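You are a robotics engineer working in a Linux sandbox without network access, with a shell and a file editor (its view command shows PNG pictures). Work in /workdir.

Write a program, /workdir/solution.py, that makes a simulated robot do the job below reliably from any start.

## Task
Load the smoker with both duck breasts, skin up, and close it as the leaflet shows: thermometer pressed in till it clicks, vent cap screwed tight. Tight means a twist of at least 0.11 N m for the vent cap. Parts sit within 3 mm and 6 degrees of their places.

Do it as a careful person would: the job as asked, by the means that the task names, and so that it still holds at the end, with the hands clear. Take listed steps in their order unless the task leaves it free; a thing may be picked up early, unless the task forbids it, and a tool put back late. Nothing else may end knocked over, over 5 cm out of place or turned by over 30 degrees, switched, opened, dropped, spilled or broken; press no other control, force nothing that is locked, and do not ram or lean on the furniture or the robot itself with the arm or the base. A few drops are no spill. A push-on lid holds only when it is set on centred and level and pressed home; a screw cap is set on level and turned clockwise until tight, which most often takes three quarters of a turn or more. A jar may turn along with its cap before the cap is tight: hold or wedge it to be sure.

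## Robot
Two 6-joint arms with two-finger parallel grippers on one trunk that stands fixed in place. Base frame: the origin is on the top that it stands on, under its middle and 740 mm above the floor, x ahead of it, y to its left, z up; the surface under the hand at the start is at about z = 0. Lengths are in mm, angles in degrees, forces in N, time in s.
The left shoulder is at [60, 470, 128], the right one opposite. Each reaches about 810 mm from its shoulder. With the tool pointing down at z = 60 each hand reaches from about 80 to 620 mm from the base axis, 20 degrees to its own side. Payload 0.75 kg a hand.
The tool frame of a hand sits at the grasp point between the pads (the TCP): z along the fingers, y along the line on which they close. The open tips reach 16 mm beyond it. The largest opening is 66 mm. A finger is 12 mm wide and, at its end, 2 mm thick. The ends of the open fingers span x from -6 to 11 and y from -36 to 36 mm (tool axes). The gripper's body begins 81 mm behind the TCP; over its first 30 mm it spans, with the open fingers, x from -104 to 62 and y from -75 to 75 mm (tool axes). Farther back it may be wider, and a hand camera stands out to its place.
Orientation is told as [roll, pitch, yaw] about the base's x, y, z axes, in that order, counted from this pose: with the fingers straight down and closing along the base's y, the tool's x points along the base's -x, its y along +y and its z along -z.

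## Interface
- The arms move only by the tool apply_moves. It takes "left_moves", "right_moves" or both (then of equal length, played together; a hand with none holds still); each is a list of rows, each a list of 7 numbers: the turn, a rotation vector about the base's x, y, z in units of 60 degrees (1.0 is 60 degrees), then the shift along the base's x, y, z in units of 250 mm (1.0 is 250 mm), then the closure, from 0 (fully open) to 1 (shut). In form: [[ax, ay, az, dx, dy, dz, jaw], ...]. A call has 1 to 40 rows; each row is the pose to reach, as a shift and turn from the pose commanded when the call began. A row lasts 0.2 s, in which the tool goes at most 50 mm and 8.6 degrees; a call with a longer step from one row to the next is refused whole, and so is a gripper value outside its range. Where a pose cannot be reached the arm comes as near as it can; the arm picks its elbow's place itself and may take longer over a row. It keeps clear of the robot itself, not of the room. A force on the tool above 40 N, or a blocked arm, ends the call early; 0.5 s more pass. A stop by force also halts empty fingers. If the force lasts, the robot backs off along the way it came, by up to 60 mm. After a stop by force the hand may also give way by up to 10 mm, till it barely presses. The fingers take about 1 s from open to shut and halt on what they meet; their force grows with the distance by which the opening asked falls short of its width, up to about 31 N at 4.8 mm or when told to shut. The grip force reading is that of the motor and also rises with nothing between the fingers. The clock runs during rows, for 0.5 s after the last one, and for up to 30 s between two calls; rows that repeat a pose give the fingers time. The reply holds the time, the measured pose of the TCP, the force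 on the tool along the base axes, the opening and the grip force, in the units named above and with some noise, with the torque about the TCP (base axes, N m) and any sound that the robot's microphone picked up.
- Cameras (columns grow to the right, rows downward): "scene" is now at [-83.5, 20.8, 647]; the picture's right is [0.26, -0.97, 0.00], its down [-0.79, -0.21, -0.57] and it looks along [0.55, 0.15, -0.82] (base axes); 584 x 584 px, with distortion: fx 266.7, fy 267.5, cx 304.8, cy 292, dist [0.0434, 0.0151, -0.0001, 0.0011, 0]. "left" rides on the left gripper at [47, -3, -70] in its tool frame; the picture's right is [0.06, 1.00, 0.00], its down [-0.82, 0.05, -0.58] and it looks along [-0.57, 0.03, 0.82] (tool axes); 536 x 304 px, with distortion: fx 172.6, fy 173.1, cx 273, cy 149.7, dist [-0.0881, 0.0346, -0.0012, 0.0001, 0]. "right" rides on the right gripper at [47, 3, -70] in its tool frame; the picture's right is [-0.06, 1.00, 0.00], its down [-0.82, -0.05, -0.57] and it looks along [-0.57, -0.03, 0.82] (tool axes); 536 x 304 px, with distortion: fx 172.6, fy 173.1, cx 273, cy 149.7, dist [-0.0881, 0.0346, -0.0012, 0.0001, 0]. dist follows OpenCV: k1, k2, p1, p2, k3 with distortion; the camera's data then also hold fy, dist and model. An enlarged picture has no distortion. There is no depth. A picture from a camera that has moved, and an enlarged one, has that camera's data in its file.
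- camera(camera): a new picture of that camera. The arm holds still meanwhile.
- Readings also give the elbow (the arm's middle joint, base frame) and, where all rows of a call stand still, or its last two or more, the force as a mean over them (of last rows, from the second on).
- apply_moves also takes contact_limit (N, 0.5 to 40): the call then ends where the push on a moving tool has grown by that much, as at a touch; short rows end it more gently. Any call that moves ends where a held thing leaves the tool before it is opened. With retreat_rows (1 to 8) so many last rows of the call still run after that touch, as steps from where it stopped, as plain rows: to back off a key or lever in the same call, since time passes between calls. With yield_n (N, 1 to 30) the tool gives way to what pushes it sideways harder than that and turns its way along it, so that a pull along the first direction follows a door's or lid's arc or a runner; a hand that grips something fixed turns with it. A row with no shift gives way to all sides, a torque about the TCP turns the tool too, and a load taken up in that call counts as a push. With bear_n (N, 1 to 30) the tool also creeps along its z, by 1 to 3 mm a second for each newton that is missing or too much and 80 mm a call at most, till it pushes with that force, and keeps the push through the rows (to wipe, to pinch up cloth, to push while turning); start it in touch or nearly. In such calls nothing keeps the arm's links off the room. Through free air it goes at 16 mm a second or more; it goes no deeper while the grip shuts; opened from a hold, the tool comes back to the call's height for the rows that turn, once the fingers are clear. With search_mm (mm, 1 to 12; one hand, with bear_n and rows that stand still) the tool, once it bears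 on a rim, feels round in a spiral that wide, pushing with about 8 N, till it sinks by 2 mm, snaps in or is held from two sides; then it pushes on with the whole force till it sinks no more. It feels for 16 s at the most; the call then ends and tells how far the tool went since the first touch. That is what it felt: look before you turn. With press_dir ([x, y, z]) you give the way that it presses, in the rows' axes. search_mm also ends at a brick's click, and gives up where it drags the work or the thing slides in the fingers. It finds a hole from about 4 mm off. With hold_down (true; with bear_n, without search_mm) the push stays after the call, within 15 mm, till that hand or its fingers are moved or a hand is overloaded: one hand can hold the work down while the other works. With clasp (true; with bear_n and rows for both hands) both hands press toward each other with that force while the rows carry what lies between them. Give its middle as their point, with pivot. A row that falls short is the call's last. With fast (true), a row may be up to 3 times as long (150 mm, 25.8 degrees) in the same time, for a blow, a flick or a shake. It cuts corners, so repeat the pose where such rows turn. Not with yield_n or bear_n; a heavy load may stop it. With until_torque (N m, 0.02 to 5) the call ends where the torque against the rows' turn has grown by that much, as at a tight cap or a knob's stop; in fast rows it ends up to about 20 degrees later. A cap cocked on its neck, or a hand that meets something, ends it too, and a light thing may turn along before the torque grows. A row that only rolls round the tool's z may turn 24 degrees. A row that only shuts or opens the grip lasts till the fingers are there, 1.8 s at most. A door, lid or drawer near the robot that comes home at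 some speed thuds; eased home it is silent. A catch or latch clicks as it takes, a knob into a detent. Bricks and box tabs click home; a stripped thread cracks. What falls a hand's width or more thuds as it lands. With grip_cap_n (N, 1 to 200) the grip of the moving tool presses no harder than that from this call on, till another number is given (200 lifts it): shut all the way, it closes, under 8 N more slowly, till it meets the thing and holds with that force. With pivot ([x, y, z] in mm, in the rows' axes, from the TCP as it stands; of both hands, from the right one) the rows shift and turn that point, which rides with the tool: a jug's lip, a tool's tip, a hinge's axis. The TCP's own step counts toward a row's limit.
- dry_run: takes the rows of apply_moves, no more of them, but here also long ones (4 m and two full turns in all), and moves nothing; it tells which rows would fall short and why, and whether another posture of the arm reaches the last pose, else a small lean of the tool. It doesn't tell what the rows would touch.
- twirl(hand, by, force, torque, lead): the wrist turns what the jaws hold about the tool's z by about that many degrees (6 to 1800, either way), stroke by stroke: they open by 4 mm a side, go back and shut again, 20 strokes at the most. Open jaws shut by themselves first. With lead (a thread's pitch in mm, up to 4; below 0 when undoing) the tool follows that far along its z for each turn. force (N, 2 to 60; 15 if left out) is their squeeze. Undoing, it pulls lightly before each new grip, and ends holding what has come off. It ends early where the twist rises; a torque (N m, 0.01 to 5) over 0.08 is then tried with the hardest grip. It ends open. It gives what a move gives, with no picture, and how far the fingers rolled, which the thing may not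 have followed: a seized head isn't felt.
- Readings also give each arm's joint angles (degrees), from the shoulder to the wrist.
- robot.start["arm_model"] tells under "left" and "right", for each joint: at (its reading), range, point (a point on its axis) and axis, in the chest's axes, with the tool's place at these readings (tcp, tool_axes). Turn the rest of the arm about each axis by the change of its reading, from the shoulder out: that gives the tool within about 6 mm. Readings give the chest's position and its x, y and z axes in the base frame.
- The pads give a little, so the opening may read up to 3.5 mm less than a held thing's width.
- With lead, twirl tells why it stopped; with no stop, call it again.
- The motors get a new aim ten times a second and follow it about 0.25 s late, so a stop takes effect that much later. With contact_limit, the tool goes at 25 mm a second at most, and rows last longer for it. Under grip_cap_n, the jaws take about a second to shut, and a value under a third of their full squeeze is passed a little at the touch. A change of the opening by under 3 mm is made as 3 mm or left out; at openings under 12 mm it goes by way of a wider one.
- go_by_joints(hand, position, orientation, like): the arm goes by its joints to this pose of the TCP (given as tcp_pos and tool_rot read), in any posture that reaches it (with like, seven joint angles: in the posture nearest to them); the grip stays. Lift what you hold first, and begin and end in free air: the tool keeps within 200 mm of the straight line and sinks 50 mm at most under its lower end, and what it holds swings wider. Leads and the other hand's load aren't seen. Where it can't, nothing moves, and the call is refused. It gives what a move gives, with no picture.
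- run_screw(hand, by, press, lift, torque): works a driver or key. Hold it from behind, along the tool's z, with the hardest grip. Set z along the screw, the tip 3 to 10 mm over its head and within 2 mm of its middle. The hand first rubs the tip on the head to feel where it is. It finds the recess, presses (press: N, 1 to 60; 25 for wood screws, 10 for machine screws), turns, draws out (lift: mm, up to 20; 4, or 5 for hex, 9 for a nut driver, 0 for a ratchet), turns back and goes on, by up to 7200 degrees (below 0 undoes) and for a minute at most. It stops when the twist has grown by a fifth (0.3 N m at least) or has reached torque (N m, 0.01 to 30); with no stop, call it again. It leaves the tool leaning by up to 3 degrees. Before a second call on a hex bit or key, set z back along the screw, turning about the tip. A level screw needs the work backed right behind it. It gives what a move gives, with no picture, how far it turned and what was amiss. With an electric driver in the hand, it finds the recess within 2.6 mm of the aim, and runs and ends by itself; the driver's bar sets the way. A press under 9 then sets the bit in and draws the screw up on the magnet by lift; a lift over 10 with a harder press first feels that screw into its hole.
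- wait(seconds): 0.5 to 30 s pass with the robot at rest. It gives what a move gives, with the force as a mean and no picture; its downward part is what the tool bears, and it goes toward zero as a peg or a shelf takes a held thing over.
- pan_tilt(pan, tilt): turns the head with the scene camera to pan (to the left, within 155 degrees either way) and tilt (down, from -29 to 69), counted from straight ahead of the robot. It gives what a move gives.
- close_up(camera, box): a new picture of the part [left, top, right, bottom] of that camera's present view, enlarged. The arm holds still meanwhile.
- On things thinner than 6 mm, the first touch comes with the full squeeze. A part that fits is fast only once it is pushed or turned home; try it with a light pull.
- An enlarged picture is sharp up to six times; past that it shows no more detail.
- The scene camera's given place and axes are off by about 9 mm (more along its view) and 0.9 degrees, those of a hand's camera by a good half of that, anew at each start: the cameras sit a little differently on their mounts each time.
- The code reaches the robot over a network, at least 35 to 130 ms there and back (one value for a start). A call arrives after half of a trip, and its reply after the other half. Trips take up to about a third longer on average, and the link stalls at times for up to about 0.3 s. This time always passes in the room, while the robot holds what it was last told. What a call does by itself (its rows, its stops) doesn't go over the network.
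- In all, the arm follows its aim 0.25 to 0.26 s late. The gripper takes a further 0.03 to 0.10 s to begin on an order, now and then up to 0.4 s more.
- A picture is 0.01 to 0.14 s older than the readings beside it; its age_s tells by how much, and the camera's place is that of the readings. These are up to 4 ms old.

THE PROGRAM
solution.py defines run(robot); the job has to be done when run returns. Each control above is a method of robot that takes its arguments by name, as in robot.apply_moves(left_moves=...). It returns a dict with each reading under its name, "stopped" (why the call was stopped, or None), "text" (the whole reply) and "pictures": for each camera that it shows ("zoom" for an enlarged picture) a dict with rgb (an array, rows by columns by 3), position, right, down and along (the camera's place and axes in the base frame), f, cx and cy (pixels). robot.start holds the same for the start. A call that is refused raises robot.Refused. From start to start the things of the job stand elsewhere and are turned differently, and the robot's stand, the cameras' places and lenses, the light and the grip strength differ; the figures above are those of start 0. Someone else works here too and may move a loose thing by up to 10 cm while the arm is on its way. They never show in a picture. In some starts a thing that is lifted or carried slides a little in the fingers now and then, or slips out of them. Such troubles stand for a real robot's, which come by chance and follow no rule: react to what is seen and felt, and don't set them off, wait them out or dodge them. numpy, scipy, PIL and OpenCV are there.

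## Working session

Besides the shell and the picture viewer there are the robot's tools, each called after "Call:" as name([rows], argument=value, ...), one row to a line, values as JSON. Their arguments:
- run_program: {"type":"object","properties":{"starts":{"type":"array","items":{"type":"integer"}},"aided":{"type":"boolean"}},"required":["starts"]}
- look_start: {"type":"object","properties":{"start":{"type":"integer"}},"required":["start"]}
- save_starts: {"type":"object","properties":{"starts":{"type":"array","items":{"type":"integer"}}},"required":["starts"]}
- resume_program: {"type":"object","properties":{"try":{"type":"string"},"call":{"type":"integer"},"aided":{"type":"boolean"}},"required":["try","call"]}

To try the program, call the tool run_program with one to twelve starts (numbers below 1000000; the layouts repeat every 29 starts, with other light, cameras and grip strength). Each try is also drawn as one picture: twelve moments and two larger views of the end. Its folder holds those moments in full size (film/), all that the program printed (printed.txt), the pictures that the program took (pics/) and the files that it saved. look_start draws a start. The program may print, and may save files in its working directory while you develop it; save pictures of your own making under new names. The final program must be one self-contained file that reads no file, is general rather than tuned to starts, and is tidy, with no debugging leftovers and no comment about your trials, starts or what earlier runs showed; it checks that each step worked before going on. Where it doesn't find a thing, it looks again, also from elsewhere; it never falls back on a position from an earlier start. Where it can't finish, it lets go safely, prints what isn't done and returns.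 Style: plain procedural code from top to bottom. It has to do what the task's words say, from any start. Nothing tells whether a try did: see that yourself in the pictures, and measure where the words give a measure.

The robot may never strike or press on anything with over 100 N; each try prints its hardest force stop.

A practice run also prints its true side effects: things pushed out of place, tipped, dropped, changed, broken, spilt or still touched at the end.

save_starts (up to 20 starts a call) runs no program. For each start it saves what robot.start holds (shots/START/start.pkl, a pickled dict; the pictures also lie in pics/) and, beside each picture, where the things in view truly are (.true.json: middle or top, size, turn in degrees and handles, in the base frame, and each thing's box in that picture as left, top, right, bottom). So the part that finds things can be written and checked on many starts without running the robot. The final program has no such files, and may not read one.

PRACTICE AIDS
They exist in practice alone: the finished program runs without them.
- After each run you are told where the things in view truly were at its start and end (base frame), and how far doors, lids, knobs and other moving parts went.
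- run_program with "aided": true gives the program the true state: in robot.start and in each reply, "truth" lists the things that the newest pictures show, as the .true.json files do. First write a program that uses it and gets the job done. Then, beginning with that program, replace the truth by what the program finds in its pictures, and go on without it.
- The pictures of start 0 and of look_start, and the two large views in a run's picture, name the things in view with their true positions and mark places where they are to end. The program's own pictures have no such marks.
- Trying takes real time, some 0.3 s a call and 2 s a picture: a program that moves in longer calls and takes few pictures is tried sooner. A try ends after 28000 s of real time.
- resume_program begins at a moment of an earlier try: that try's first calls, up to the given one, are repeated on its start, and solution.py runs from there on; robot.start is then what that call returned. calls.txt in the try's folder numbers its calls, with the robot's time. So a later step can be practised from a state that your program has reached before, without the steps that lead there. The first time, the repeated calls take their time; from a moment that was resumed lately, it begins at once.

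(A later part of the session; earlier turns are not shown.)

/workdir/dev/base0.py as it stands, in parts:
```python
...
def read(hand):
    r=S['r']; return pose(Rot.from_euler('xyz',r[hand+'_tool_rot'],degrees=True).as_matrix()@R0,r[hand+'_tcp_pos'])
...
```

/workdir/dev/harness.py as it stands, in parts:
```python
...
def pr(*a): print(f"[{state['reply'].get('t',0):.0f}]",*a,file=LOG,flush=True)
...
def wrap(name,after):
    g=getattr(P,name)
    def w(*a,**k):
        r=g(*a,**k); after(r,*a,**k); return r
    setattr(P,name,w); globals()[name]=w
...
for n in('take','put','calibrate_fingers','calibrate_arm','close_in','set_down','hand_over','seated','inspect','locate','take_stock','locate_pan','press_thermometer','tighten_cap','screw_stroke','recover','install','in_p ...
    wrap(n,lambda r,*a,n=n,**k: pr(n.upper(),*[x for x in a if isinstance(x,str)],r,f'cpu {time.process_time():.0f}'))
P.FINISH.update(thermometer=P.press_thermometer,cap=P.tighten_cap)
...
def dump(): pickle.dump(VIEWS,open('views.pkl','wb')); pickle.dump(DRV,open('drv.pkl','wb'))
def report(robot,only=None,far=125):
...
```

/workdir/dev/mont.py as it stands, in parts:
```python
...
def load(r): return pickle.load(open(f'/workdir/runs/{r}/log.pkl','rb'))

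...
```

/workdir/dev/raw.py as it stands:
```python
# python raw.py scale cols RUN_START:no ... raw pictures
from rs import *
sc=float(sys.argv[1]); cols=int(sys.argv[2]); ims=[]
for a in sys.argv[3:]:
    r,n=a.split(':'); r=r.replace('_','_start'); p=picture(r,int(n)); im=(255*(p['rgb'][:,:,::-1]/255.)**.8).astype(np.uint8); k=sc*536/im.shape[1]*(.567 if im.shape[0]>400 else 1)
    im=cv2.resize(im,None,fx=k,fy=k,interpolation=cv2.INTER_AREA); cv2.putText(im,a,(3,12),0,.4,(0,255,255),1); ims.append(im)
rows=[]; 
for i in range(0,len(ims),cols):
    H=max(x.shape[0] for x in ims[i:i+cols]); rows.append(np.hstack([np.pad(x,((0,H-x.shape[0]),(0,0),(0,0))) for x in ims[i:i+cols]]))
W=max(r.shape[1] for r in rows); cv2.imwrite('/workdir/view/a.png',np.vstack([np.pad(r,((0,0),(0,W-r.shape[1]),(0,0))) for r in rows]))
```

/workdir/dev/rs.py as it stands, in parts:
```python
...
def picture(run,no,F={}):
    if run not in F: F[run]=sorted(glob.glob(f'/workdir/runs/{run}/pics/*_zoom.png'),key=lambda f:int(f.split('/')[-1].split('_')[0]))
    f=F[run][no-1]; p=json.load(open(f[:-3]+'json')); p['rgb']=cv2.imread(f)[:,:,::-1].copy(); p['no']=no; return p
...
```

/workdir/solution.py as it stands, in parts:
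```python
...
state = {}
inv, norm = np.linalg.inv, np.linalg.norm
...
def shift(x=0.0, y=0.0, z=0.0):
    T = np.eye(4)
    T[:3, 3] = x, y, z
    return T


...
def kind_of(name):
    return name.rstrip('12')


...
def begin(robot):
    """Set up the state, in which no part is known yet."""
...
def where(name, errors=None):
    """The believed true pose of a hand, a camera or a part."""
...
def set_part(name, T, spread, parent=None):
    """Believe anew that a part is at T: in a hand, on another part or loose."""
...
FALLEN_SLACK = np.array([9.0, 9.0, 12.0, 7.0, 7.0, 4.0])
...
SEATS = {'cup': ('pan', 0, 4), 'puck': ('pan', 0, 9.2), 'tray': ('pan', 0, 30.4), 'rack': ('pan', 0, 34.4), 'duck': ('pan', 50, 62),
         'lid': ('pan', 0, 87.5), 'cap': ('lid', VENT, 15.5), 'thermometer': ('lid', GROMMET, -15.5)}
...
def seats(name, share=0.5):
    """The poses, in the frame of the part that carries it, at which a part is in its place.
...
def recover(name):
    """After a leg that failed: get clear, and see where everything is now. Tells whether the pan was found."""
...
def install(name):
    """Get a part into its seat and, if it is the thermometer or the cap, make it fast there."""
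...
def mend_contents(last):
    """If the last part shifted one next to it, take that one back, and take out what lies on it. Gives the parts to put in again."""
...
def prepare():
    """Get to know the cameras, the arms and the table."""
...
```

Call:
run_program(starts=[406,408,411,412,415,416,417,419,421,422,423,425])

```text
start 406: the program ran to its end; ended at 800 s after 862 calls; force stops 0; side effects: none; picture: runs/031_start406/film.png
truly, at the start (base frame, mm): smoker pan middle [319.0, 218.0, 47.0], turned -89.0 degrees; steel cup middle [227.0, 439.0, 17.0], turned -53.0 degrees; oak chip puck middle [381.0, 404.0, 19.0], turned 178.0 degrees; drip tray middle [239.0, 620.0, 20.0], turned 90.0 degrees; wire rack middle [460.0, 610.0, 37.0], turned -90.0 degrees; duck breast middle [132.0, -14.0, 13.0], turned 147.0 degrees; duck breast middle [280.0, -155.0, 22.0], turned -93.0 degrees; smoker lid middle [443.0, -90.0, 29.0], turned -90.0 degrees; dial thermometer middle [238.0, -226.0, 34.0], turned -90.0 degrees; vent cap middle [314.0, 14.0, 18.0], turned -3.0 degrees; blue tea towel middle [324.0, -389.0, 27.0], its own corners [[218.0, -320.0, 1.0], [353.0, -393.0, 1.0], [464.0, -375.0, 4.0], [229.0, -360.0, 38.0]], 15% lying open; rack board middle [373.0, 565.0, 5.0], turned -90.0 degrees; duck board middle [373.0, -110.0, 22.0], turned -90.0 degrees
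truly, at the end (base frame, mm): smoker pan middle [319.0, 218.0, 47.0], turned -89.0 degrees; steel cup middle [320.0, 219.0, 12.0], turned -56.0 degrees; oak chip puck middle [321.0, 218.0, 19.0], turned 131.0 degrees; drip tray middle [320.0, 217.0, 41.0], turned 90.0 degrees; wire rack middle [320.0, 217.0, 62.0], turned -90.0 degrees; duck breast middle [320.0, 268.0, 75.0], turned -90.0 degrees; smoker lid middle [318.0, 217.0, 107.0], turned -89.0 degrees; dial thermometer middle [319.0, 119.0, 97.0], turned -15.0 degrees; vent cap middle [317.0, 305.0, 107.0], turned 27.0 degrees; blue tea towel middle [324.0, -389.0, 27.0], its own corners [[218.0, -320.0, 1.0], [353.0, -393.0, 1.0], [464.0, -375.0, 4.0], [229.0, -360.0, 38.0]], 15% lying open; rack board middle [373.0, 565.0, 5.0], turned -90.0 degrees
The smoker is loaded and closed.

start 408: the program ran to its end; ended at 932 s after 902 calls; force stops 0; side effects: none; picture: runs/031_start408/film.png
truly, at the start (base frame, mm): smoker pan middle [386.0, 74.0, 47.0], turned -90.0 degrees; steel cup middle [263.0, 285.0, 17.0], turned -90.0 degrees; oak chip puck middle [457.0, 293.0, 19.0], turned -101.0 degrees; drip tray middle [295.0, 460.0, 20.0], turned -90.0 degrees; wire rack middle [460.0, 460.0, 37.0], turned -90.0 degrees; duck breast middle [100.0, -114.0, 13.0], turned 0.0 degrees; duck breast middle [280.0, -305.0, 22.0], turned -93.0 degrees; smoker lid middle [493.0, -291.0, 29.0], turned 13.0 degrees; dial thermometer middle [296.0, -470.0, 27.0], turned -130.0 degrees; vent cap middle [134.0, -333.0, 9.0], turned 116.0 degrees; duck board middle [373.0, -260.0, 22.0], turned -90.0 degrees; smoker leaflet middle [651.0, 86.0, 133.0], turned -90.0 degrees; rack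 board middle [373.0, 415.0, 5.0], turned -90.0 degrees
truly, at the end (base frame, mm): smoker pan middle [385.0, 75.0, 47.0], turned -89.0 degrees; steel cup middle [386.0, 75.0, 12.0], turned -88.0 degrees; oak chip puck middle [387.0, 76.0, 19.0], turned -131.0 degrees; drip tray middle [386.0, 75.0, 41.0], turned -89.0 degrees; wire rack middle [385.0, 74.0, 62.0], turned -89.0 degrees; duck breast middle [384.0, 124.0, 75.0], turned 91.0 degrees; smoker lid middle [384.0, 76.0, 107.0], turned -89.0 degrees; dial thermometer middle [385.0, -22.0, 97.0], turned -20.0 degrees; vent cap middle [383.0, 164.0, 107.0], turned -175.0 degrees; blue tea towel middle [324.0, -537.0, 24.0], its own corners [[221.0, -470.0, 1.0], [353.0, -544.0, 1.0], [462.0, -525.0, 4.0], [229.0, -491.0, 28.0]], 15% lying open; rack board middle [373.0, 415.0, 5.0], turned -90.0 degrees; duck board middle [373.0, -260.0, 22.0], turned -90.0 degrees
The smoker is loaded and closed.

start 411: the program ran to its end; ended at 852 s after 881 calls; force stops 0; side effects: none; picture: runs/031_start411/film.png
truly, at the start (base frame, mm): smoker pan middle [324.0, -90.0, 47.0], turned -1.0 degrees; steel cup middle [386.0, 205.0, 17.0], turned -172.0 degrees; oak chip puck middle [181.0, 180.0, 19.0], turned 92.0 degrees; drip tray middle [245.0, 360.0, 20.0], turned -90.0 degrees; wire rack middle [410.0, 360.0, 37.0], turned -90.0 degrees; duck breast middle [151.0, -226.0, 20.0], turned 85.0 degrees; duck breast middle [265.0, -447.0, 22.0], turned -1.0 degrees; smoker lid middle [451.0, -389.0, 29.0], turned -102.0 degrees; dial thermometer middle [280.0, -314.0, 22.0], turned 96.0 degrees; vent cap middle [20.0, -275.0, 9.0], turned 73.0 degrees; duck board middle [323.0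, -360.0, 22.0], turned -90.0 degrees; smoker leaflet middle [593.0, -24.0, 133.0], turned -91.0 degrees; rack board middle [323.0, 315.0, 5.0], turned -90.0 degrees
truly, at the end (base frame, mm): smoker pan middle [323.0, -90.0, 47.0], turned -1.0 degrees; steel cup middle [322.0, -90.0, 12.0], turned 135.0 degrees; oak chip puck middle [324.0, -90.0, 19.0], turned 143.0 degrees; drip tray middle [323.0, -90.0, 41.0], turned -1.0 degrees; wire rack middle [324.0, -89.0, 62.0], turned 179.0 degrees; duck breast middle [373.0, -91.0, 75.0], turned 180.0 degrees; duck breast middle [274.0, -89.0, 75.0], turned -1.0 degrees; smoker lid middle [323.0, -89.0, 107.0], turned -1.0 degrees; dial thermometer middle [421.0, -91.0, 97.0], turned -1.0 degrees; vent cap middle [235.0, -88.0, 107.0], turned 28.0 degrees; duck board middle [323.0, -360.0, 22.0], turned -90.0 degrees; blue tea towel middle [274.0, -639.0, 27.0], its own corners [[168.0, -570.0, 1.0], [303.0, -643.0, 1.0], [414.0, -625.0, 4.0], [179.0, -610.0, 38.0]], 15% lying open; rack board middle [323.0, 315.0, 5.0], turned -90.0 degrees
The smoker is loaded and closed.

start 412: the program ran to its end; ended at 833 s after 843 calls; force stops 0; side effects: none; picture: runs/031_start412/film.png
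truly, at the start (base frame, mm): smoker pan middle [337.0, 217.0, 47.0], turned -145.0 degrees; steel cup middle [220.0, 425.0, 17.0], turned 9.0 degrees; oak chip puck middle [455.0, 449.0, 19.0], turned 50.0 degrees; drip tray middle [252.0, 629.0, 20.0], turned -60.0 degrees; wire rack middle [460.0, 610.0, 37.0], turned -90.0 degrees; duck breast middle [280.0, -65.0, 22.0], turned -85.0 degrees; duck breast middle [172.0, -174.0, 18.0], turned 101.0 degrees; smoker lid middle [443.0, -90.0, 29.0], turned -90.0 degrees; dial thermometer middle [349.0, -321.0, 25.0], turned 169.0 degrees; vent cap middle [73.0, -58.0, 9.0], turned 63.0 degrees; blue tea towel middle [324.0, -389.0, 27.0], its own corners [[218.0, -320.0, 1.0], [353.0, -393.0, 1.0], [464.0, -375.0, 4.0], [229.0, -360.0, 38.0]], 15% lying open; rack board middle [373.0, 565.0, 5.0], turned -90.0 degrees; smoker leaflet middle [652.0, 222.0, 133.0], turned -90.0 degrees; duck board middle [373.0, -110.0, 22.0], turned -90.0 degrees
truly, at the end (base frame, mm): smoker pan middle [337.0, 217.0, 47.0], turned -145.0 degrees; oak chip puck middle [338.0, 217.0, 19.0], turned 10.0 degrees; drip tray middle [337.0, 218.0, 41.0], turned -146.0 degrees; wire rack middle [337.0, 216.0, 62.0], turned -146.0 degrees; smoker lid middle [337.0, 217.0, 107.0], turned 34.0 degrees; dial thermometer middle [418.0, 272.0, 97.0], turned -90.0 degrees; vent cap middle [264.0, 168.0, 107.0], turned 7.0 degrees; blue tea towel middle [324.0, -389.0, 27.0], its own corners [[218.0, -320.0, 1.0], [353.0, -393.0, 1.0], [463.0, -375.0, 4.0], [229.0, -360.0, 38.0]], 15% lying open; rack board middle [373.0, 565.0, 5.0], turned -90.0 degrees
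The smoker is loaded and closed.

start 415: the program ran to its end; ended at 796 s after 796 calls; force stops 0; side effects: none; picture: runs/031_start415/film.png
truly, at the start (base frame, mm): smoker pan middle [317.0, 215.0, 47.0], turned -89.0 degrees; steel cup middle [281.0, 417.0, 17.0], turned -108.0 degrees; oak chip puck middle [376.0, 437.0, 19.0], turned -89.0 degrees; drip tray middle [237.0, 628.0, 20.0], turned 88.0 degrees; wire rack middle [442.0, 623.0, 37.0], turned -88.0 degrees; duck breast middle [245.0, -62.0, 22.0], turned 82.0 degrees; duck breast middle [279.0, -155.0, 22.0], turned -91.0 degrees; smoker lid middle [439.0, -83.0, 29.0], turned -88.0 degrees; dial thermometer middle [265.0, -231.0, 35.0], turned -88.0 degrees; vent cap middle [217.0, 12.0, 18.0], turned 33.0 degrees; blue tea towel middle [324.0, -389.0, 27.0], its own corners [[218.0, -320.0, 1.0], [353.0, -393.0, 1.0], [464.0, -375.0, 4.0], [229.0, -360.0, 38.0]], 15% lying open; rack board middle [357.0, 574.0, 5.0], turned -88.0 degrees; smoker leaflet middle [648.0, 266.0, 133.0], turned -91.0 degrees; duck board middle [370.0, -106.0, 22.0], turned -88.0 degrees
truly, at the end (base frame, mm): smoker pan middle [316.0, 215.0, 47.0], turned -89.0 degrees; steel cup middle [316.0, 214.0, 12.0], turned -147.0 degrees; oak chip puck middle [317.0, 214.0, 19.0], turned -132.0 degrees; drip tray middle [316.0, 214.0, 41.0], turned 91.0 degrees; wire rack middle [317.0, 215.0, 62.0], turned -90.0 degrees; smoker lid middle [316.0, 216.0, 107.0], turned 90.0 degrees; dial thermometer middle [316.0, 314.0, 97.0], turned -20.0 degrees; vent cap middle [317.0, 128.0, 107.0], turned 63.0 degrees; blue tea towel middle [324.0, -389.0, 27.0], its own corners [[218.0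, -320.0, 1.0], [353.0, -393.0, 1.0], [464.0, -375.0, 4.0], [229.0, -360.0, 38.0]], 15% lying open; rack board middle [357.0, 574.0, 5.0], turned -88.0 degrees
The smoker is loaded and closed.

start 416: the program ran to its end; ended at 776 s after 891 calls; force stops 0; side effects: none; picture: runs/031_start416/film.png
truly, at the start (base frame, mm): smoker pan middle [315.0, -21.0, 47.0], turned 168.0 degrees; steel cup middle [253.0, 178.0, 13.0], turned -173.0 degrees; oak chip puck middle [423.0, 189.0, 15.0], turned 125.0 degrees; drip tray middle [293.0, 410.0, 20.0], turned -90.0 degrees; wire rack middle [458.0, 411.0, 37.0], turned -90.0 degrees; duck breast middle [268.0, -267.0, 22.0], turned -82.0 degrees; duck breast middle [272.0, -357.0, 22.0], turned -90.0 degrees; smoker lid middle [432.0, -283.0, 29.0], turned -87.0 degrees; dial thermometer middle [259.0, -433.0, 35.0], turned -87.0 degrees; vent cap middle [271.0, -204.0, 18.0], turned 104.0 degrees; duck board middle [363.0, -307.0, 22.0], turned -87.0 degrees; rack board middle [371.0, 366.0, 5.0], turned -90.0 degrees; smoker leaflet middle [643.0, 20.0, 133.0], turned -90.0 degrees
truly, at the end (base frame, mm): smoker pan middle [315.0, -21.0, 47.0], turned 168.0 degrees; steel cup middle [315.0, -21.0, 12.0], turned -167.0 degrees; oak chip puck middle [315.0, -21.0, 19.0], turned 114.0 degrees; drip tray middle [314.0, -22.0, 41.0], turned 167.0 degrees; wire rack middle [314.0, -22.0, 62.0], turned 167.0 degrees; duck breast middle [363.0, -34.0, 75.0], turned -11.0 degrees; smoker lid middle [314.0, -22.0, 107.0], turned -12.0 degrees; dial thermometer middle [410.0, -43.0, 97.0], turned -70.0 degrees; vent cap middle [228.0, -3.0, 107.0], turned 134.0 degrees; blue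 tea towel middle [324.0, -589.0, 27.0], its own corners [[218.0, -520.0, 1.0], [353.0, -593.0, 1.0], [464.0, -575.0, 4.0], [229.0, -560.0, 38.0]], 15% lying open; rack board middle [371.0, 366.0, 5.0], turned -90.0 degrees; duck board middle [363.0, -307.0, 22.0], turned -87.0 degrees
The smoker is loaded and closed.

start 417: the program ran to its end; ended at 668 s after 713 calls; force stops 0; side effects: none; picture: runs/031_start417/film.png
truly, at the start (base frame, mm): smoker pan middle [332.0, 19.0, 47.0], turned -46.0 degrees; steel cup middle [265.0, 243.0, 17.0], turned -89.0 degrees; oak chip puck middle [385.0, 259.0, 19.0], turned -32.0 degrees; drip tray middle [296.0, 419.0, 20.0], turned -89.0 degrees; wire rack middle [461.0, 420.0, 37.0], turned -89.0 degrees; duck breast middle [272.0, -267.0, 22.0], turned -84.0 degrees; duck breast middle [232.0, -358.0, 22.0], turned 81.0 degrees; smoker lid middle [435.0, -289.0, 29.0], turned -89.0 degrees; dial thermometer middle [257.0, -432.0, 35.0], turned -89.0 degrees; vent cap middle [138.0, -223.0, 9.0], turned 18.0 degrees; duck board middle [365.0, -310.0, 22.0], turned -89.0 degrees; rack board middle [374.0, 374.0, 5.0], turned -89.0 degrees; smoker leaflet middle [651.0, 10.0, 133.0], turned -90.0 degrees
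truly, at the end (base frame, mm): smoker pan middle [331.0, 21.0, 47.0], turned -46.0 degrees; steel cup middle [330.0, 20.0, 12.0], turned -104.0 degrees; oak chip puck middle [331.0, 20.0, 19.0], turned -61.0 degrees; drip tray middle [332.0, 20.0, 41.0], turned 134.0 degrees; wire rack middle [331.0, 20.0, 62.0], turned 134.0 degrees; smoker lid middle [331.0, 22.0, 107.0], turned -46.0 degrees; dial thermometer middle [399.0, -49.0, 97.0], turned -45.0 degrees; vent cap middle [270.0, 85.0, 107.0], turned 26.0 degrees; blue tea towel middle [324.0, -589.0, 27.0], its own corners [[218.0, -519.0, 1.0], [353.0, -593.0, 1.0], [464.0, -575.0, 4.0], [230.0, -560.0, 38.0]], 15% lying open; rack board middle [374.0, 374.0, 5.0], turned -89.0 degrees; duck board middle [365.0, -310.0, 22.0], turned -89.0 degrees
The smoker is loaded and closed.

start 419: the program ran to its end; ended at 716 s after 780 calls; force stops 0; side effects: none; picture: runs/031_start419/film.png
truly, at the start (base frame, mm): smoker pan middle [383.0, 34.0, 47.0], turned 1.0 degrees; steel cup middle [224.0, 235.0, 17.0], turned 128.0 degrees; oak chip puck middle [433.0, 250.0, 19.0], turned 168.0 degrees; drip tray middle [293.0, 406.0, 20.0], turned -89.0 degrees; wire rack middle [458.0, 408.0, 37.0], turned -89.0 degrees; duck breast middle [280.0, -265.0, 22.0], turned -85.0 degrees; duck breast middle [137.0, -271.0, 13.0], turned 168.0 degrees; smoker lid middle [477.0, -351.0, 29.0], turned 72.0 degrees; dial thermometer middle [263.0, -430.0, 35.0], turned -90.0 degrees; vent cap middle [174.0, -152.0, 9.0], turned -41.0 degrees; duck board middle [373.0, -310.0, 22.0], turned -90.0 degrees; rack board middle [372.0, 362.0, 5.0], turned -89.0 degrees; smoker leaflet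 middle [643.0, 20.0, 133.0], turned -90.0 degrees
truly, at the end (base frame, mm): smoker pan middle [383.0, 35.0, 47.0], turned 1.0 degrees; steel cup middle [382.0, 34.0, 12.0], turned 125.0 degrees; oak chip puck middle [381.0, 34.0, 19.0], turned 133.0 degrees; drip tray middle [381.0, 33.0, 41.0], turned -179.0 degrees; wire rack middle [382.0, 35.0, 62.0], turned -179.0 degrees; duck breast middle [432.0, 37.0, 75.0], turned -179.0 degrees; smoker lid middle [384.0, 36.0, 107.0], turned 1.0 degrees; dial thermometer middle [482.0, 38.0, 97.0], turned -125.0 degrees; vent cap middle [296.0, 34.0, 107.0], turned -57.0 degrees; blue tea towel middle [324.0, -589.0, 27.0], its own corners [[218.0, -520.0, 1.0], [353.0, -593.0, 1.0], [464.0, -575.0, 4.0], [229.0, -560.0, 38.0]], 15% lying open; rack board middle [372.0, 362.0, 5.0], turned -89.0 degrees; duck board middle [373.0, -310.0, 22.0], turned -90.0 degrees
The smoker is loaded and closed.

start 421: the program ran to its end; ended at 844 s after 930 calls; force stops 0; side effects: none; picture: runs/031_start421/film.png
truly, at the start (base frame, mm): smoker pan middle [308.0, 220.0, 47.0], turned -90.0 degrees; steel cup middle [455.0, 352.0, 8.0], turned -38.0 degrees; oak chip puck middle [294.0, 429.0, 19.0], turned -96.0 degrees; drip tray middle [240.0, 614.0, 20.0], turned 100.0 degrees; wire rack middle [445.0, 599.0, 37.0], turned -99.0 degrees; duck breast middle [254.0, -65.0, 22.0], turned -80.0 degrees; duck breast middle [263.0, -155.0, 22.0], turned -88.0 degrees; smoker lid middle [419.0, -75.0, 29.0], turned -85.0 degrees; dial thermometer middle [253.0, -231.0, 35.0], turned -85.0 degrees; vent cap middle [295.0, 6.0, 18.0], turned 82.0 degrees; blue tea towel middle [324.0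, -389.0, 27.0], its own corners [[218.0, -320.0, 1.0], [353.0, -393.0, 1.0], [464.0, -375.0, 4.0], [229.0, -360.0, 38.0]], 15% lying open; rack board middle [352.0, 568.0, 5.0], turned -99.0 degrees; duck board middle [351.0, -101.0, 22.0], turned -85.0 degrees; smoker leaflet middle [643.0, 220.0, 133.0], turned -90.0 degrees
truly, at the end (base frame, mm): smoker pan middle [308.0, 220.0, 47.0], turned -90.0 degrees; steel cup middle [308.0, 219.0, 12.0], turned -65.0 degrees; oak chip puck middle [308.0, 220.0, 19.0], turned -142.0 degrees; drip tray middle [308.0, 219.0, 41.0], turned 90.0 degrees; wire rack middle [307.0, 219.0, 62.0], turned -90.0 degrees; duck breast middle [308.0, 269.0, 75.0], turned 90.0 degrees; duck breast middle [306.0, 169.0, 75.0], turned 90.0 degrees; smoker lid middle [308.0, 220.0, 107.0], turned 90.0 degrees; dial thermometer middle [309.0, 318.0, 97.0], turned -25.0 degrees; vent cap middle [307.0, 132.0, 107.0], turned 94.0 degrees; blue tea towel middle [324.0, -389.0, 27.0], its own corners [[218.0, -320.0, 1.0], [353.0, -393.0, 1.0], [464.0, -375.0, 4.0], [229.0, -360.0, 38.0]], 15% lying open; rack board middle [352.0, 568.0, 5.0], turned -99.0 degrees
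The smoker is loaded and closed.

start 422: the program ran to its end; ended at 766 s after 772 calls; force stops 0; side effects: none; picture: runs/031_start422/film.png
truly, at the start (base frame, mm): smoker pan middle [328.0, 140.0, 47.0], turned -10.0 degrees; steel cup middle [220.0, 311.0, 17.0], turned -12.0 degrees; oak chip puck middle [335.0, 345.0, 19.0], turned 84.0 degrees; drip tray middle [294.0, 505.0, 20.0], turned -91.0 degrees; wire rack middle [459.0, 502.0, 37.0], turned -91.0 degrees; duck breast middle [280.0, -165.0, 22.0], turned -85.0 degrees; duck breast middle [165.0, -265.0, 13.0], turned -5.0 degrees; smoker lid middle [443.0, -190.0, 29.0], turned -90.0 degrees; dial thermometer middle [263.0, -330.0, 35.0], turned -90.0 degrees; vent cap middle [166.0, -87.0, 9.0], turned 41.0 degrees; duck board middle [373.0, -210.0, 22.0], turned -90.0 degrees; rack board middle [371.0, 459.0, 5.0], turned -91.0 degrees; smoker leaflet middle [642.0, 140.0, 133.0], turned -90.0 degrees
truly, at the end (base frame, mm): smoker pan middle [328.0, 140.0, 47.0], turned -10.0 degrees; steel cup middle [329.0, 140.0, 12.0], turned -21.0 degrees; oak chip puck middle [330.0, 141.0, 19.0], turned 60.0 degrees; drip tray middle [327.0, 140.0, 41.0], turned 170.0 degrees; wire rack middle [326.0, 140.0, 62.0], turned 170.0 degrees; duck breast middle [278.0, 148.0, 75.0], turned -10.0 degrees; duck breast middle [376.0, 132.0, 75.0], turned 170.0 degrees; smoker lid middle [327.0, 141.0, 107.0], turned 170.0 degrees; dial thermometer middle [231.0, 158.0, 97.0], turned -84.0 degrees; vent cap middle [414.0, 126.0, 107.0], turned 74.0 degrees; blue tea towel middle [324.0, -489.0, 27.0], its own corners [[218.0, -420.0, 1.0], [353.0, -493.0, 1.0], [464.0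, -475.0, 4.0], [229.0, -460.0, 38.0]], 15% lying open; rack board middle [371.0, 459.0, 5.0], turned -91.0 degrees; duck board middle [373.0, -210.0, 22.0], turned -90.0 degrees
The smoker is loaded and closed.

start 423: the program ran to its end; ended at 901 s after 886 calls; force stops 0; side effects: none; picture: runs/031_start423/film.png
truly, at the start (base frame, mm): smoker pan middle [372.0, 65.0, 47.0], turned -15.0 degrees; steel cup middle [263.0, 235.0, 17.0], turned -90.0 degrees; oak chip puck middle [341.0, 224.0, 19.0], turned -164.0 degrees; drip tray middle [295.0, 410.0, 20.0], turned -90.0 degrees; wire rack middle [460.0, 410.0, 37.0], turned -90.0 degrees; duck breast middle [280.0, -265.0, 22.0], turned -85.0 degrees; duck breast middle [280.0, -355.0, 22.0], turned -93.0 degrees; smoker lid middle [523.0, -329.0, 29.0], turned -12.0 degrees; dial thermometer middle [263.0, -430.0, 35.0], turned -90.0 degrees; vent cap middle [219.0, -167.0, 15.0], turned 30.0 degrees; duck board middle [373.0, -310.0, 22.0], turned -90.0 degrees; rack board middle [373.0, 365.0, 5.0], turned -90.0 degrees; smoker leaflet middle [643.0, 20.0, 133.0], turned -90.0 degrees
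truly, at the end (base frame, mm): smoker pan middle [372.0, 66.0, 47.0], turned -15.0 degrees; steel cup middle [371.0, 66.0, 12.0], turned -91.0 degrees; oak chip puck middle [371.0, 67.0, 19.0], turned -178.0 degrees; drip tray middle [373.0, 66.0, 41.0], turned 164.0 degrees; wire rack middle [373.0, 66.0, 62.0], turned 165.0 degrees; duck breast middle [323.0, 79.0, 75.0], turned -15.0 degrees; smoker lid middle [372.0, 65.0, 107.0], turned -16.0 degrees; dial thermometer middle [466.0, 38.0, 97.0], turned -121.0 degrees; vent cap middle [288.0, 89.0, 107.0], turned 45.0 degrees; blue tea towel middle [324.0, -589.0, 27.0], its own corners [[218.0, -519.0, 1.0], [353.0, -593.0, 1.0], [464.0, -575.0, 4.0], [230.0, -560.0, 38.0]], 15% lying open; rack board middle [373.0, 365.0, 5.0], turned -90.0 degrees; duck board middle [374.0, -310.0, 22.0], turned -90.0 degrees
The smoker is loaded and closed.

start 425: the program ran to its end; ended at 1088 s after 724 calls; force stops 0; side effects: none; picture: runs/031_start425/film.png
truly, at the start (base frame, mm): smoker pan middle [308.0, 20.0, 47.0], turned -90.0 degrees; steel cup middle [219.0, 259.0, 17.0], turned 131.0 degrees; oak chip puck middle [332.0, 210.0, 19.0], turned -97.0 degrees; drip tray middle [285.0, 428.0, 20.0], turned -90.0 degrees; wire rack middle [451.0, 413.0, 37.0], turned -89.0 degrees; duck breast middle [209.0, -202.0, 20.0], turned 7.0 degrees; duck breast middle [280.0, -355.0, 22.0], turned -93.0 degrees; smoker lid middle [490.0, -325.0, 29.0], turned 175.0 degrees; dial thermometer middle [263.0, -430.0, 35.0], turned -90.0 degrees; vent cap middle [282.0, -173.0, 18.0], turned 92.0 degrees; duck board middle [373.0, -310.0, 22.0], turned -90.0 degrees; smoker leaflet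 middle [646.0, 36.0, 133.0], turned -89.0 degrees; rack board middle [364.0, 367.0, 5.0], turned -89.0 degrees
truly, at the end (base frame, mm): smoker pan middle [308.0, 20.0, 47.0], turned -90.0 degrees; steel cup middle [307.0, 20.0, 12.0], turned 116.0 degrees; oak chip puck middle [308.0, 19.0, 19.0], turned -82.0 degrees; drip tray middle [309.0, 21.0, 41.0], turned -90.0 degrees; wire rack middle [309.0, 20.0, 62.0], turned -90.0 degrees; duck breast middle [272.0, -61.0, 105.0], turned 52.0 degrees; duck breast middle [308.0, -29.0, 75.0], turned -89.0 degrees; smoker lid middle [490.0, -325.0, 29.0], turned 175.0 degrees; dial thermometer middle [263.0, -430.0, 35.0], turned -90.0 degrees; vent cap middle [282.0, -173.0, 18.0], turned 92.0 degrees; blue tea towel middle [324.0, -589.0, 27.0], its own corners [[218.0, -520.0, 1.0], [353.0, -593.0, 1.0], [464.0, -575.0, 4.0], [229.0, -560.0, 38.0]], 15% lying open; rack board middle [364.0, 367.0, 5.0], turned -89.0 degrees; duck board middle [373.0, -310.0, 22.0], turned -90.0 degrees
Not done: duck2, lid, thermometer, cap
```

View /workdir/runs/031_start425/film.png

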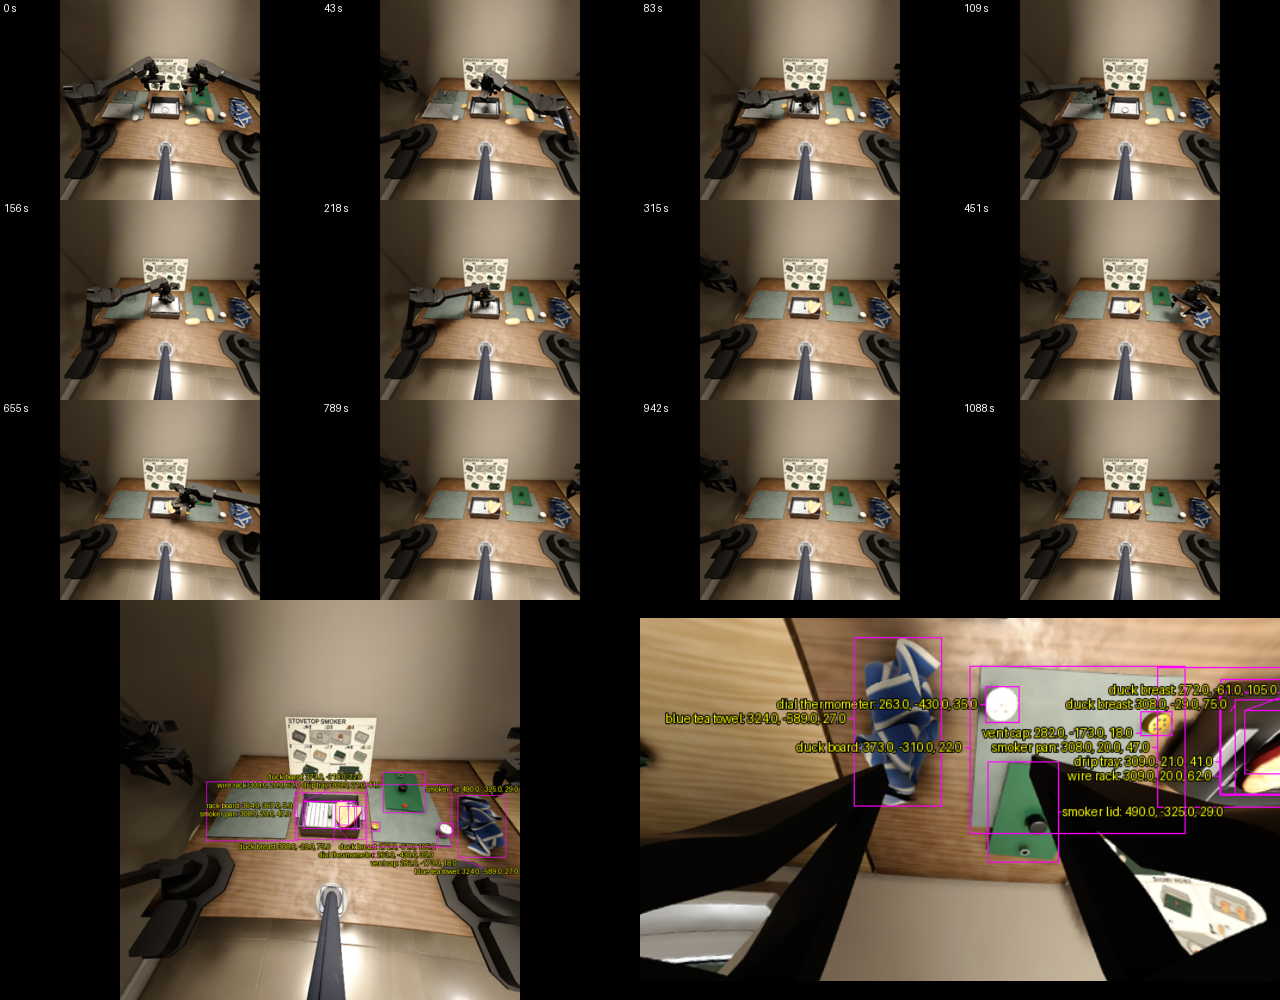

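```bash
cd /workdir; grep -v "close_up" runs/031_start425/calls.txt | awk '$2>300' | awk '{printf "%s:%s:%s ", $1,$2,substr($4,1,2)}' | cut -c1-2200; grep -v -E "s (close_up|apply_moves|go_by_joints)$" runs/031_start425/calls.txt | head
```

```text
337:318.9:ap 338:320.1:ap 342:325.1:ap 343:325.9:go 344:328.6:ap 345:329.6:ap 348:333.6:ap 349:334.4:go 350:337.2:ap 351:338.1:ap 354:342.4:ap 355:343.2:go 356:347.0:ap 357:348.0:ap 361:351.6:ap 362:352.7:ap 364:353.9:ap 365:355.9:ap 366:359.3:ap 367:360.1:go 381:385.5:ap 382:386.4:ap 386:391.8:ap 387:392.6:go 388:395.2:ap 389:396.4:ap 392:400.4:ap 393:401.2:go 394:404.0:ap 395:404.9:ap 398:409.3:ap 399:410.1:go 400:413.9:ap 401:414.9:ap 404:419.6:ap 405:420.6:ap 408:426.1:ap 409:426.9:go 410:430.5:ap 411:431.4:ap 414:436.7:ap 415:437.5:go 416:440.9:ap 417:441.9:ap 420:446.6:ap 421:447.4:go 422:451.2:ap 423:452.2:ap 426:457.3:ap 427:458.1:go 441:492.5:ap 442:493.4:ap 444:504.1:ap 446:511.2:ap 447:512.0:go 461:524.4:ap 462:525.3:ap 466:529.6:ap 467:530.4:go 468:533.2:ap 469:534.2:ap 472:537.9:ap 473:538.7:go 474:541.5:ap 475:542.4:ap 478:546.4:ap 479:547.1:go 480:551.0:ap 481:551.9:ap 485:560.0:ap 486:560.8:ap 487:561.9:ap 489:563.2:ap 490:565.0:ap 491:571.4:ap 492:572.8:ap 493:573.5:go 507:593.9:ap 508:594.9:ap 512:599.6:ap 513:600.4:go 514:603.0:ap 515:604.1:ap 518:607.8:ap 519:608.5:go 520:611.3:ap 521:612.3:ap 524:616.1:ap 525:616.9:go 526:620.9:ap 527:621.9:ap 531:626.3:ap 532:627.3:ap 534:628.4:ap 535:630.2:ap 536:634.1:ap 537:634.9:go 551:654.5:ap 552:655.4:ap 554:677.1:ap 555:677.9:go 569:700.9:ap 570:701.8:ap 572:727.8:ap 573:728.6:go 587:749.8:ap 588:750.7:ap 590:772.4:ap 591:773.2:go 605:792.6:ap 606:793.5:ap 608:814.8:ap 609:815.6:go 623:850.0:ap 624:850.9:ap 626:867.6:ap 628:872.4:ap 629:873.2:go 643:888.5:ap 644:889.4:ap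 648:894.7:ap 649:895.5:go 650:898.1:ap 651:899.2:ap 654:903.5:ap 655:904.3:go 656:907.1:ap 657:908.1:ap 660:912.5:ap 661:913.3:go 662:917.1:ap 663:918.1:ap 667:927.2:ap 668:928.0:ap 669:929.1:ap 671:930.3:ap 672:932.0:ap 673:938.9:ap 674:940.4:ap 675:941.2:go 689:965.3:ap 690:966.2:ap 692:999.2:ap 693:1000.0:go 707:1027.8:ap 708:1028.8:ap 710:1062.4:ap 711:1063.2:go 
```

```bash
cd /workdir/dev; ls ../runs/031_start425/pics | grep png | awk -F_ '{print $1}' | tr '\n' ' ' | cut -c1-200; echo; sed -n 305,338p ../runs/031_start425/calls.txt | awk '{printf "%s:%s:%s ", $1,$2,substr($4,1,2)}'; python - <<'EOF'
from rs import *
C=[l.split() for l in open('/workdir/runs/031_start425/calls.txt')]; z=[(int(c[0]),float(c[1])) for c in C if c[3]=='close_up']
print([(i+1,c,t) for i,(c,t) in enumerate(z) if 290<t<320 or 490<t<506 or 655<t<680])
EOF
```

```text
000 000 000 004 005 008 009 011 012 014 015 016 017 018 019 020 021 022 023 024 026 027 028 030 031 032 033 034 035 038 041 046 048 052 053 054 055 056 057 058 059 063 064 065 068 071 073 078 081 082 

305:263.1:cl 306:263.2:cl 307:263.2:cl 308:267.7:ap 309:268.7:ap 310:268.7:cl 311:270.4:ap 312:270.4:cl 313:271.7:ap 314:271.7:cl 315:273.7:ap 316:275.3:ap 317:275.4:cl 318:280.7:ap 319:282.1:ap 320:283.7:ap 321:290.3:ap 322:291.0:ap 323:291.9:go 324:291.9:cl 325:292.0:cl 326:292.1:cl 327:292.1:cl 328:292.2:cl 329:292.2:cl 330:292.3:cl 331:292.4:cl 332:292.4:cl 333:292.6:cl 334:292.8:cl 335:292.9:cl 336:315.3:cl 337:318.9:ap 338:320.1:ap [(176, 324, 291.9), (177, 325, 292.0), (178, 326, 292.1), (179, 327, 292.1), (180, 328, 292.2), (181, 329, 292.2), (182, 330, 292.3), (183, 331, 292.4), (184, 332, 292.4), (185, 333, 292.6), (186, 334, 292.8), (187, 335, 292.9), (188, 336, 315.3), (243, 443, 493.5), (244, 445, 504.1), (306, 553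, 655.5), (307, 556, 678.0), (308, 557, 678.0), (309, 558, 678.1), (310, 559, 678.1), (311, 560, 678.2), (312, 561, 678.3), (313, 562, 678.3), (314, 563, 678.4), (315, 564, 678.5), (316, 565, 678.6), (317, 566, 678.8), (318, 567, 678.9)]
```

```bash
cd /workdir/dev; python raw.py 0.75 3 031_425:175 031_425:184 031_425:188 031_425:243 031_425:244 031_425:306
```

```text
(no output)
```

View /workdir/view/a.png

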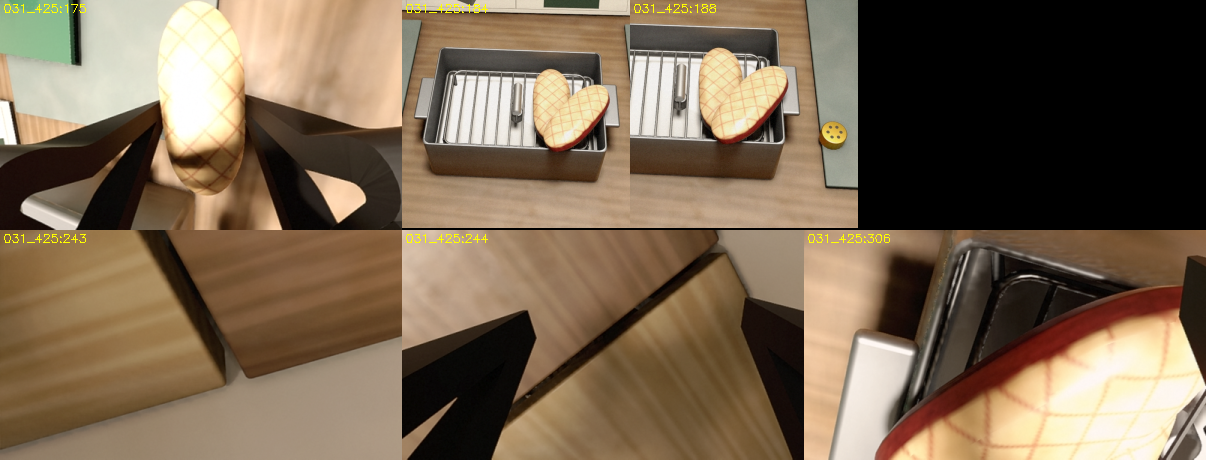

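```bash
cd /workdir/dev; cat > exp15.py <<'EOF'
# resume helper: parts in FIT are in their seats, NAME has fallen near POINT
from harness import *
import harness,traceback
from rs import picture
RUN,FIT,NAME,POINT,BEFORE=eval(open('/workdir/dev/exp15.txt').read())
def run(robot):
    wrap('seated',lambda r,*a: report(robot,a[0])); wrap('recover',lambda r,*a: report(robot,a[0],1e4))
    try:
        st=dict(robot.start); st['pictures']=pickle.load(open(f"/workdir/shots/{int(RUN.split('start')[1])%29}/start.pkl",'rb'))['pictures']
        for c in st['pictures']: st['pictures'][c]={**st['pictures'][c],**robot.camera(camera=c)['pictures'][c]}
        begin(types.SimpleNamespace(start=st)); state['robot']=robot
        order=P.SEARCH_ORDER; P.SEARCH_ORDER=[n for n in order if n not in FIT and n!=NAME]; P.prepare(); P.SEARCH_ORDER=order
        for n,near in FIT.items():
            T=min((where(SEATS[kind_of(n)][0])@s for s in seats(n)),key=lambda T:norm(T[:2,3]-near)); set_part(n,T,[1]*6,SEATS[kind_of(n)][0]); state['fitted'].add(n)
        set_part(NAME,shift(*POINT),FALLEN_SLACK); state['fallen'].add(NAME); state['before']=[picture(RUN,k) for k in BEFORE]
        P.recover(NAME); sv=P.survey; old=state['before']
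        def once(): P.survey=sv; return old
        P.survey=once; P.install(NAME); pr('MEND?',P.mend_contents(NAME)); report(robot)
    except Exception: pr(traceback.format_exc())
    pr('END',sorted(state['fitted']),f'cpu {time.process_time():.0f}'); dump()
EOF
python - <<'EOF'
C=[l.split() for l in open('/workdir/runs/031_start425/calls.txt')]; z=[(int(c[0]),float(c[1])) for c in C if c[3]=='close_up']
print([(i+1,t) for i,(c,t) in enumerate(z) if 255<t<276])
EOF
cp ../solution.py /workdir/dev/sol_031.py
```

```text
[(158, 256.7), (159, 261.7), (160, 261.9), (161, 262.2), (162, 262.4), (163, 262.7), (164, 262.8), (165, 262.8), (166, 262.9), (167, 263.0), (168, 263.0), (169, 263.1), (170, 263.2), (171, 263.2), (172, 268.7), (173, 270.4), (174, 271.7), (175, 275.4)]
```

```bash
cd /workdir; ls; cmp solution.py dev/prog.py && echo same; wc -l solution.py; cat dev/exp15.py; cat dev/exp12.py
```

```text
dev
pics
runs
shots
solution.py
start0
view
same
2002 solution.py
# resume helper: parts in FIT are in their seats, NAME has fallen near POINT
from harness import *
import harness,traceback
from rs import picture
RUN,FIT,NAME,POINT,BEFORE=eval(open('/workdir/dev/exp15.txt').read())
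def run(robot):
    wrap('seated',lambda r,*a: report(robot,a[0])); wrap('recover',lambda r,*a: report(robot,a[0],1e4))
    try:
        st=dict(robot.start); st['pictures']=pickle.load(open(f"/workdir/shots/{int(RUN.split('start')[1])%29}/start.pkl",'rb'))['pictures']
        for c in st['pictures']: st['pictures'][c]={**st['pictures'][c],**robot.camera(camera=c)['pictures'][c]}
        begin(types.SimpleNamespace(start=st)); state['robot']=robot
        order=P.SEARCH_ORDER; P.SEARCH_ORDER=[n for n in order if n not in FIT and n!=NAME]; P.prepare(); P.SEARCH_ORDER=order
        for n,near in FIT.items():
            T=min((where(SEATS[kind_of(n)][0])@s for s in seats(n)),key=lambda T:norm(T[:2,3]-near)); set_part(n,T,[1]*6,SEATS[kind_of(n)][0]); state['fitted'].add(n)
        set_part(NAME,shift(*POINT),FALLEN_SLACK); state['fallen'].add(NAME); state['before']=[picture(RUN,k) for k in BEFORE]
        P.recover(NAME); sv=P.survey; old=state['before']
        def once(): P.survey=sv; return old
        P.survey=once; P.install(NAME); pr('MEND?',P.mend_contents(NAME)); report(robot)
    except Exception: pr(traceback.format_exc())
    pr('END',sorted(state['fitted']),f'cpu {time.process_time():.0f}'); dump()
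from harness import *
import harness,traceback
def run(robot):
    if type(robot).__name__!='Mock':
        wrap('seated',lambda r,*a: report(robot,a[0])); wrap('recover',lambda r,*a: report(robot,a[0],1e4))
    try: P.run(robot); report(robot)
    except Exception: pr(traceback.format_exc())
    pr('END',sorted(state['fitted']),f'cpu {time.process_time():.0f}'); dump()
```

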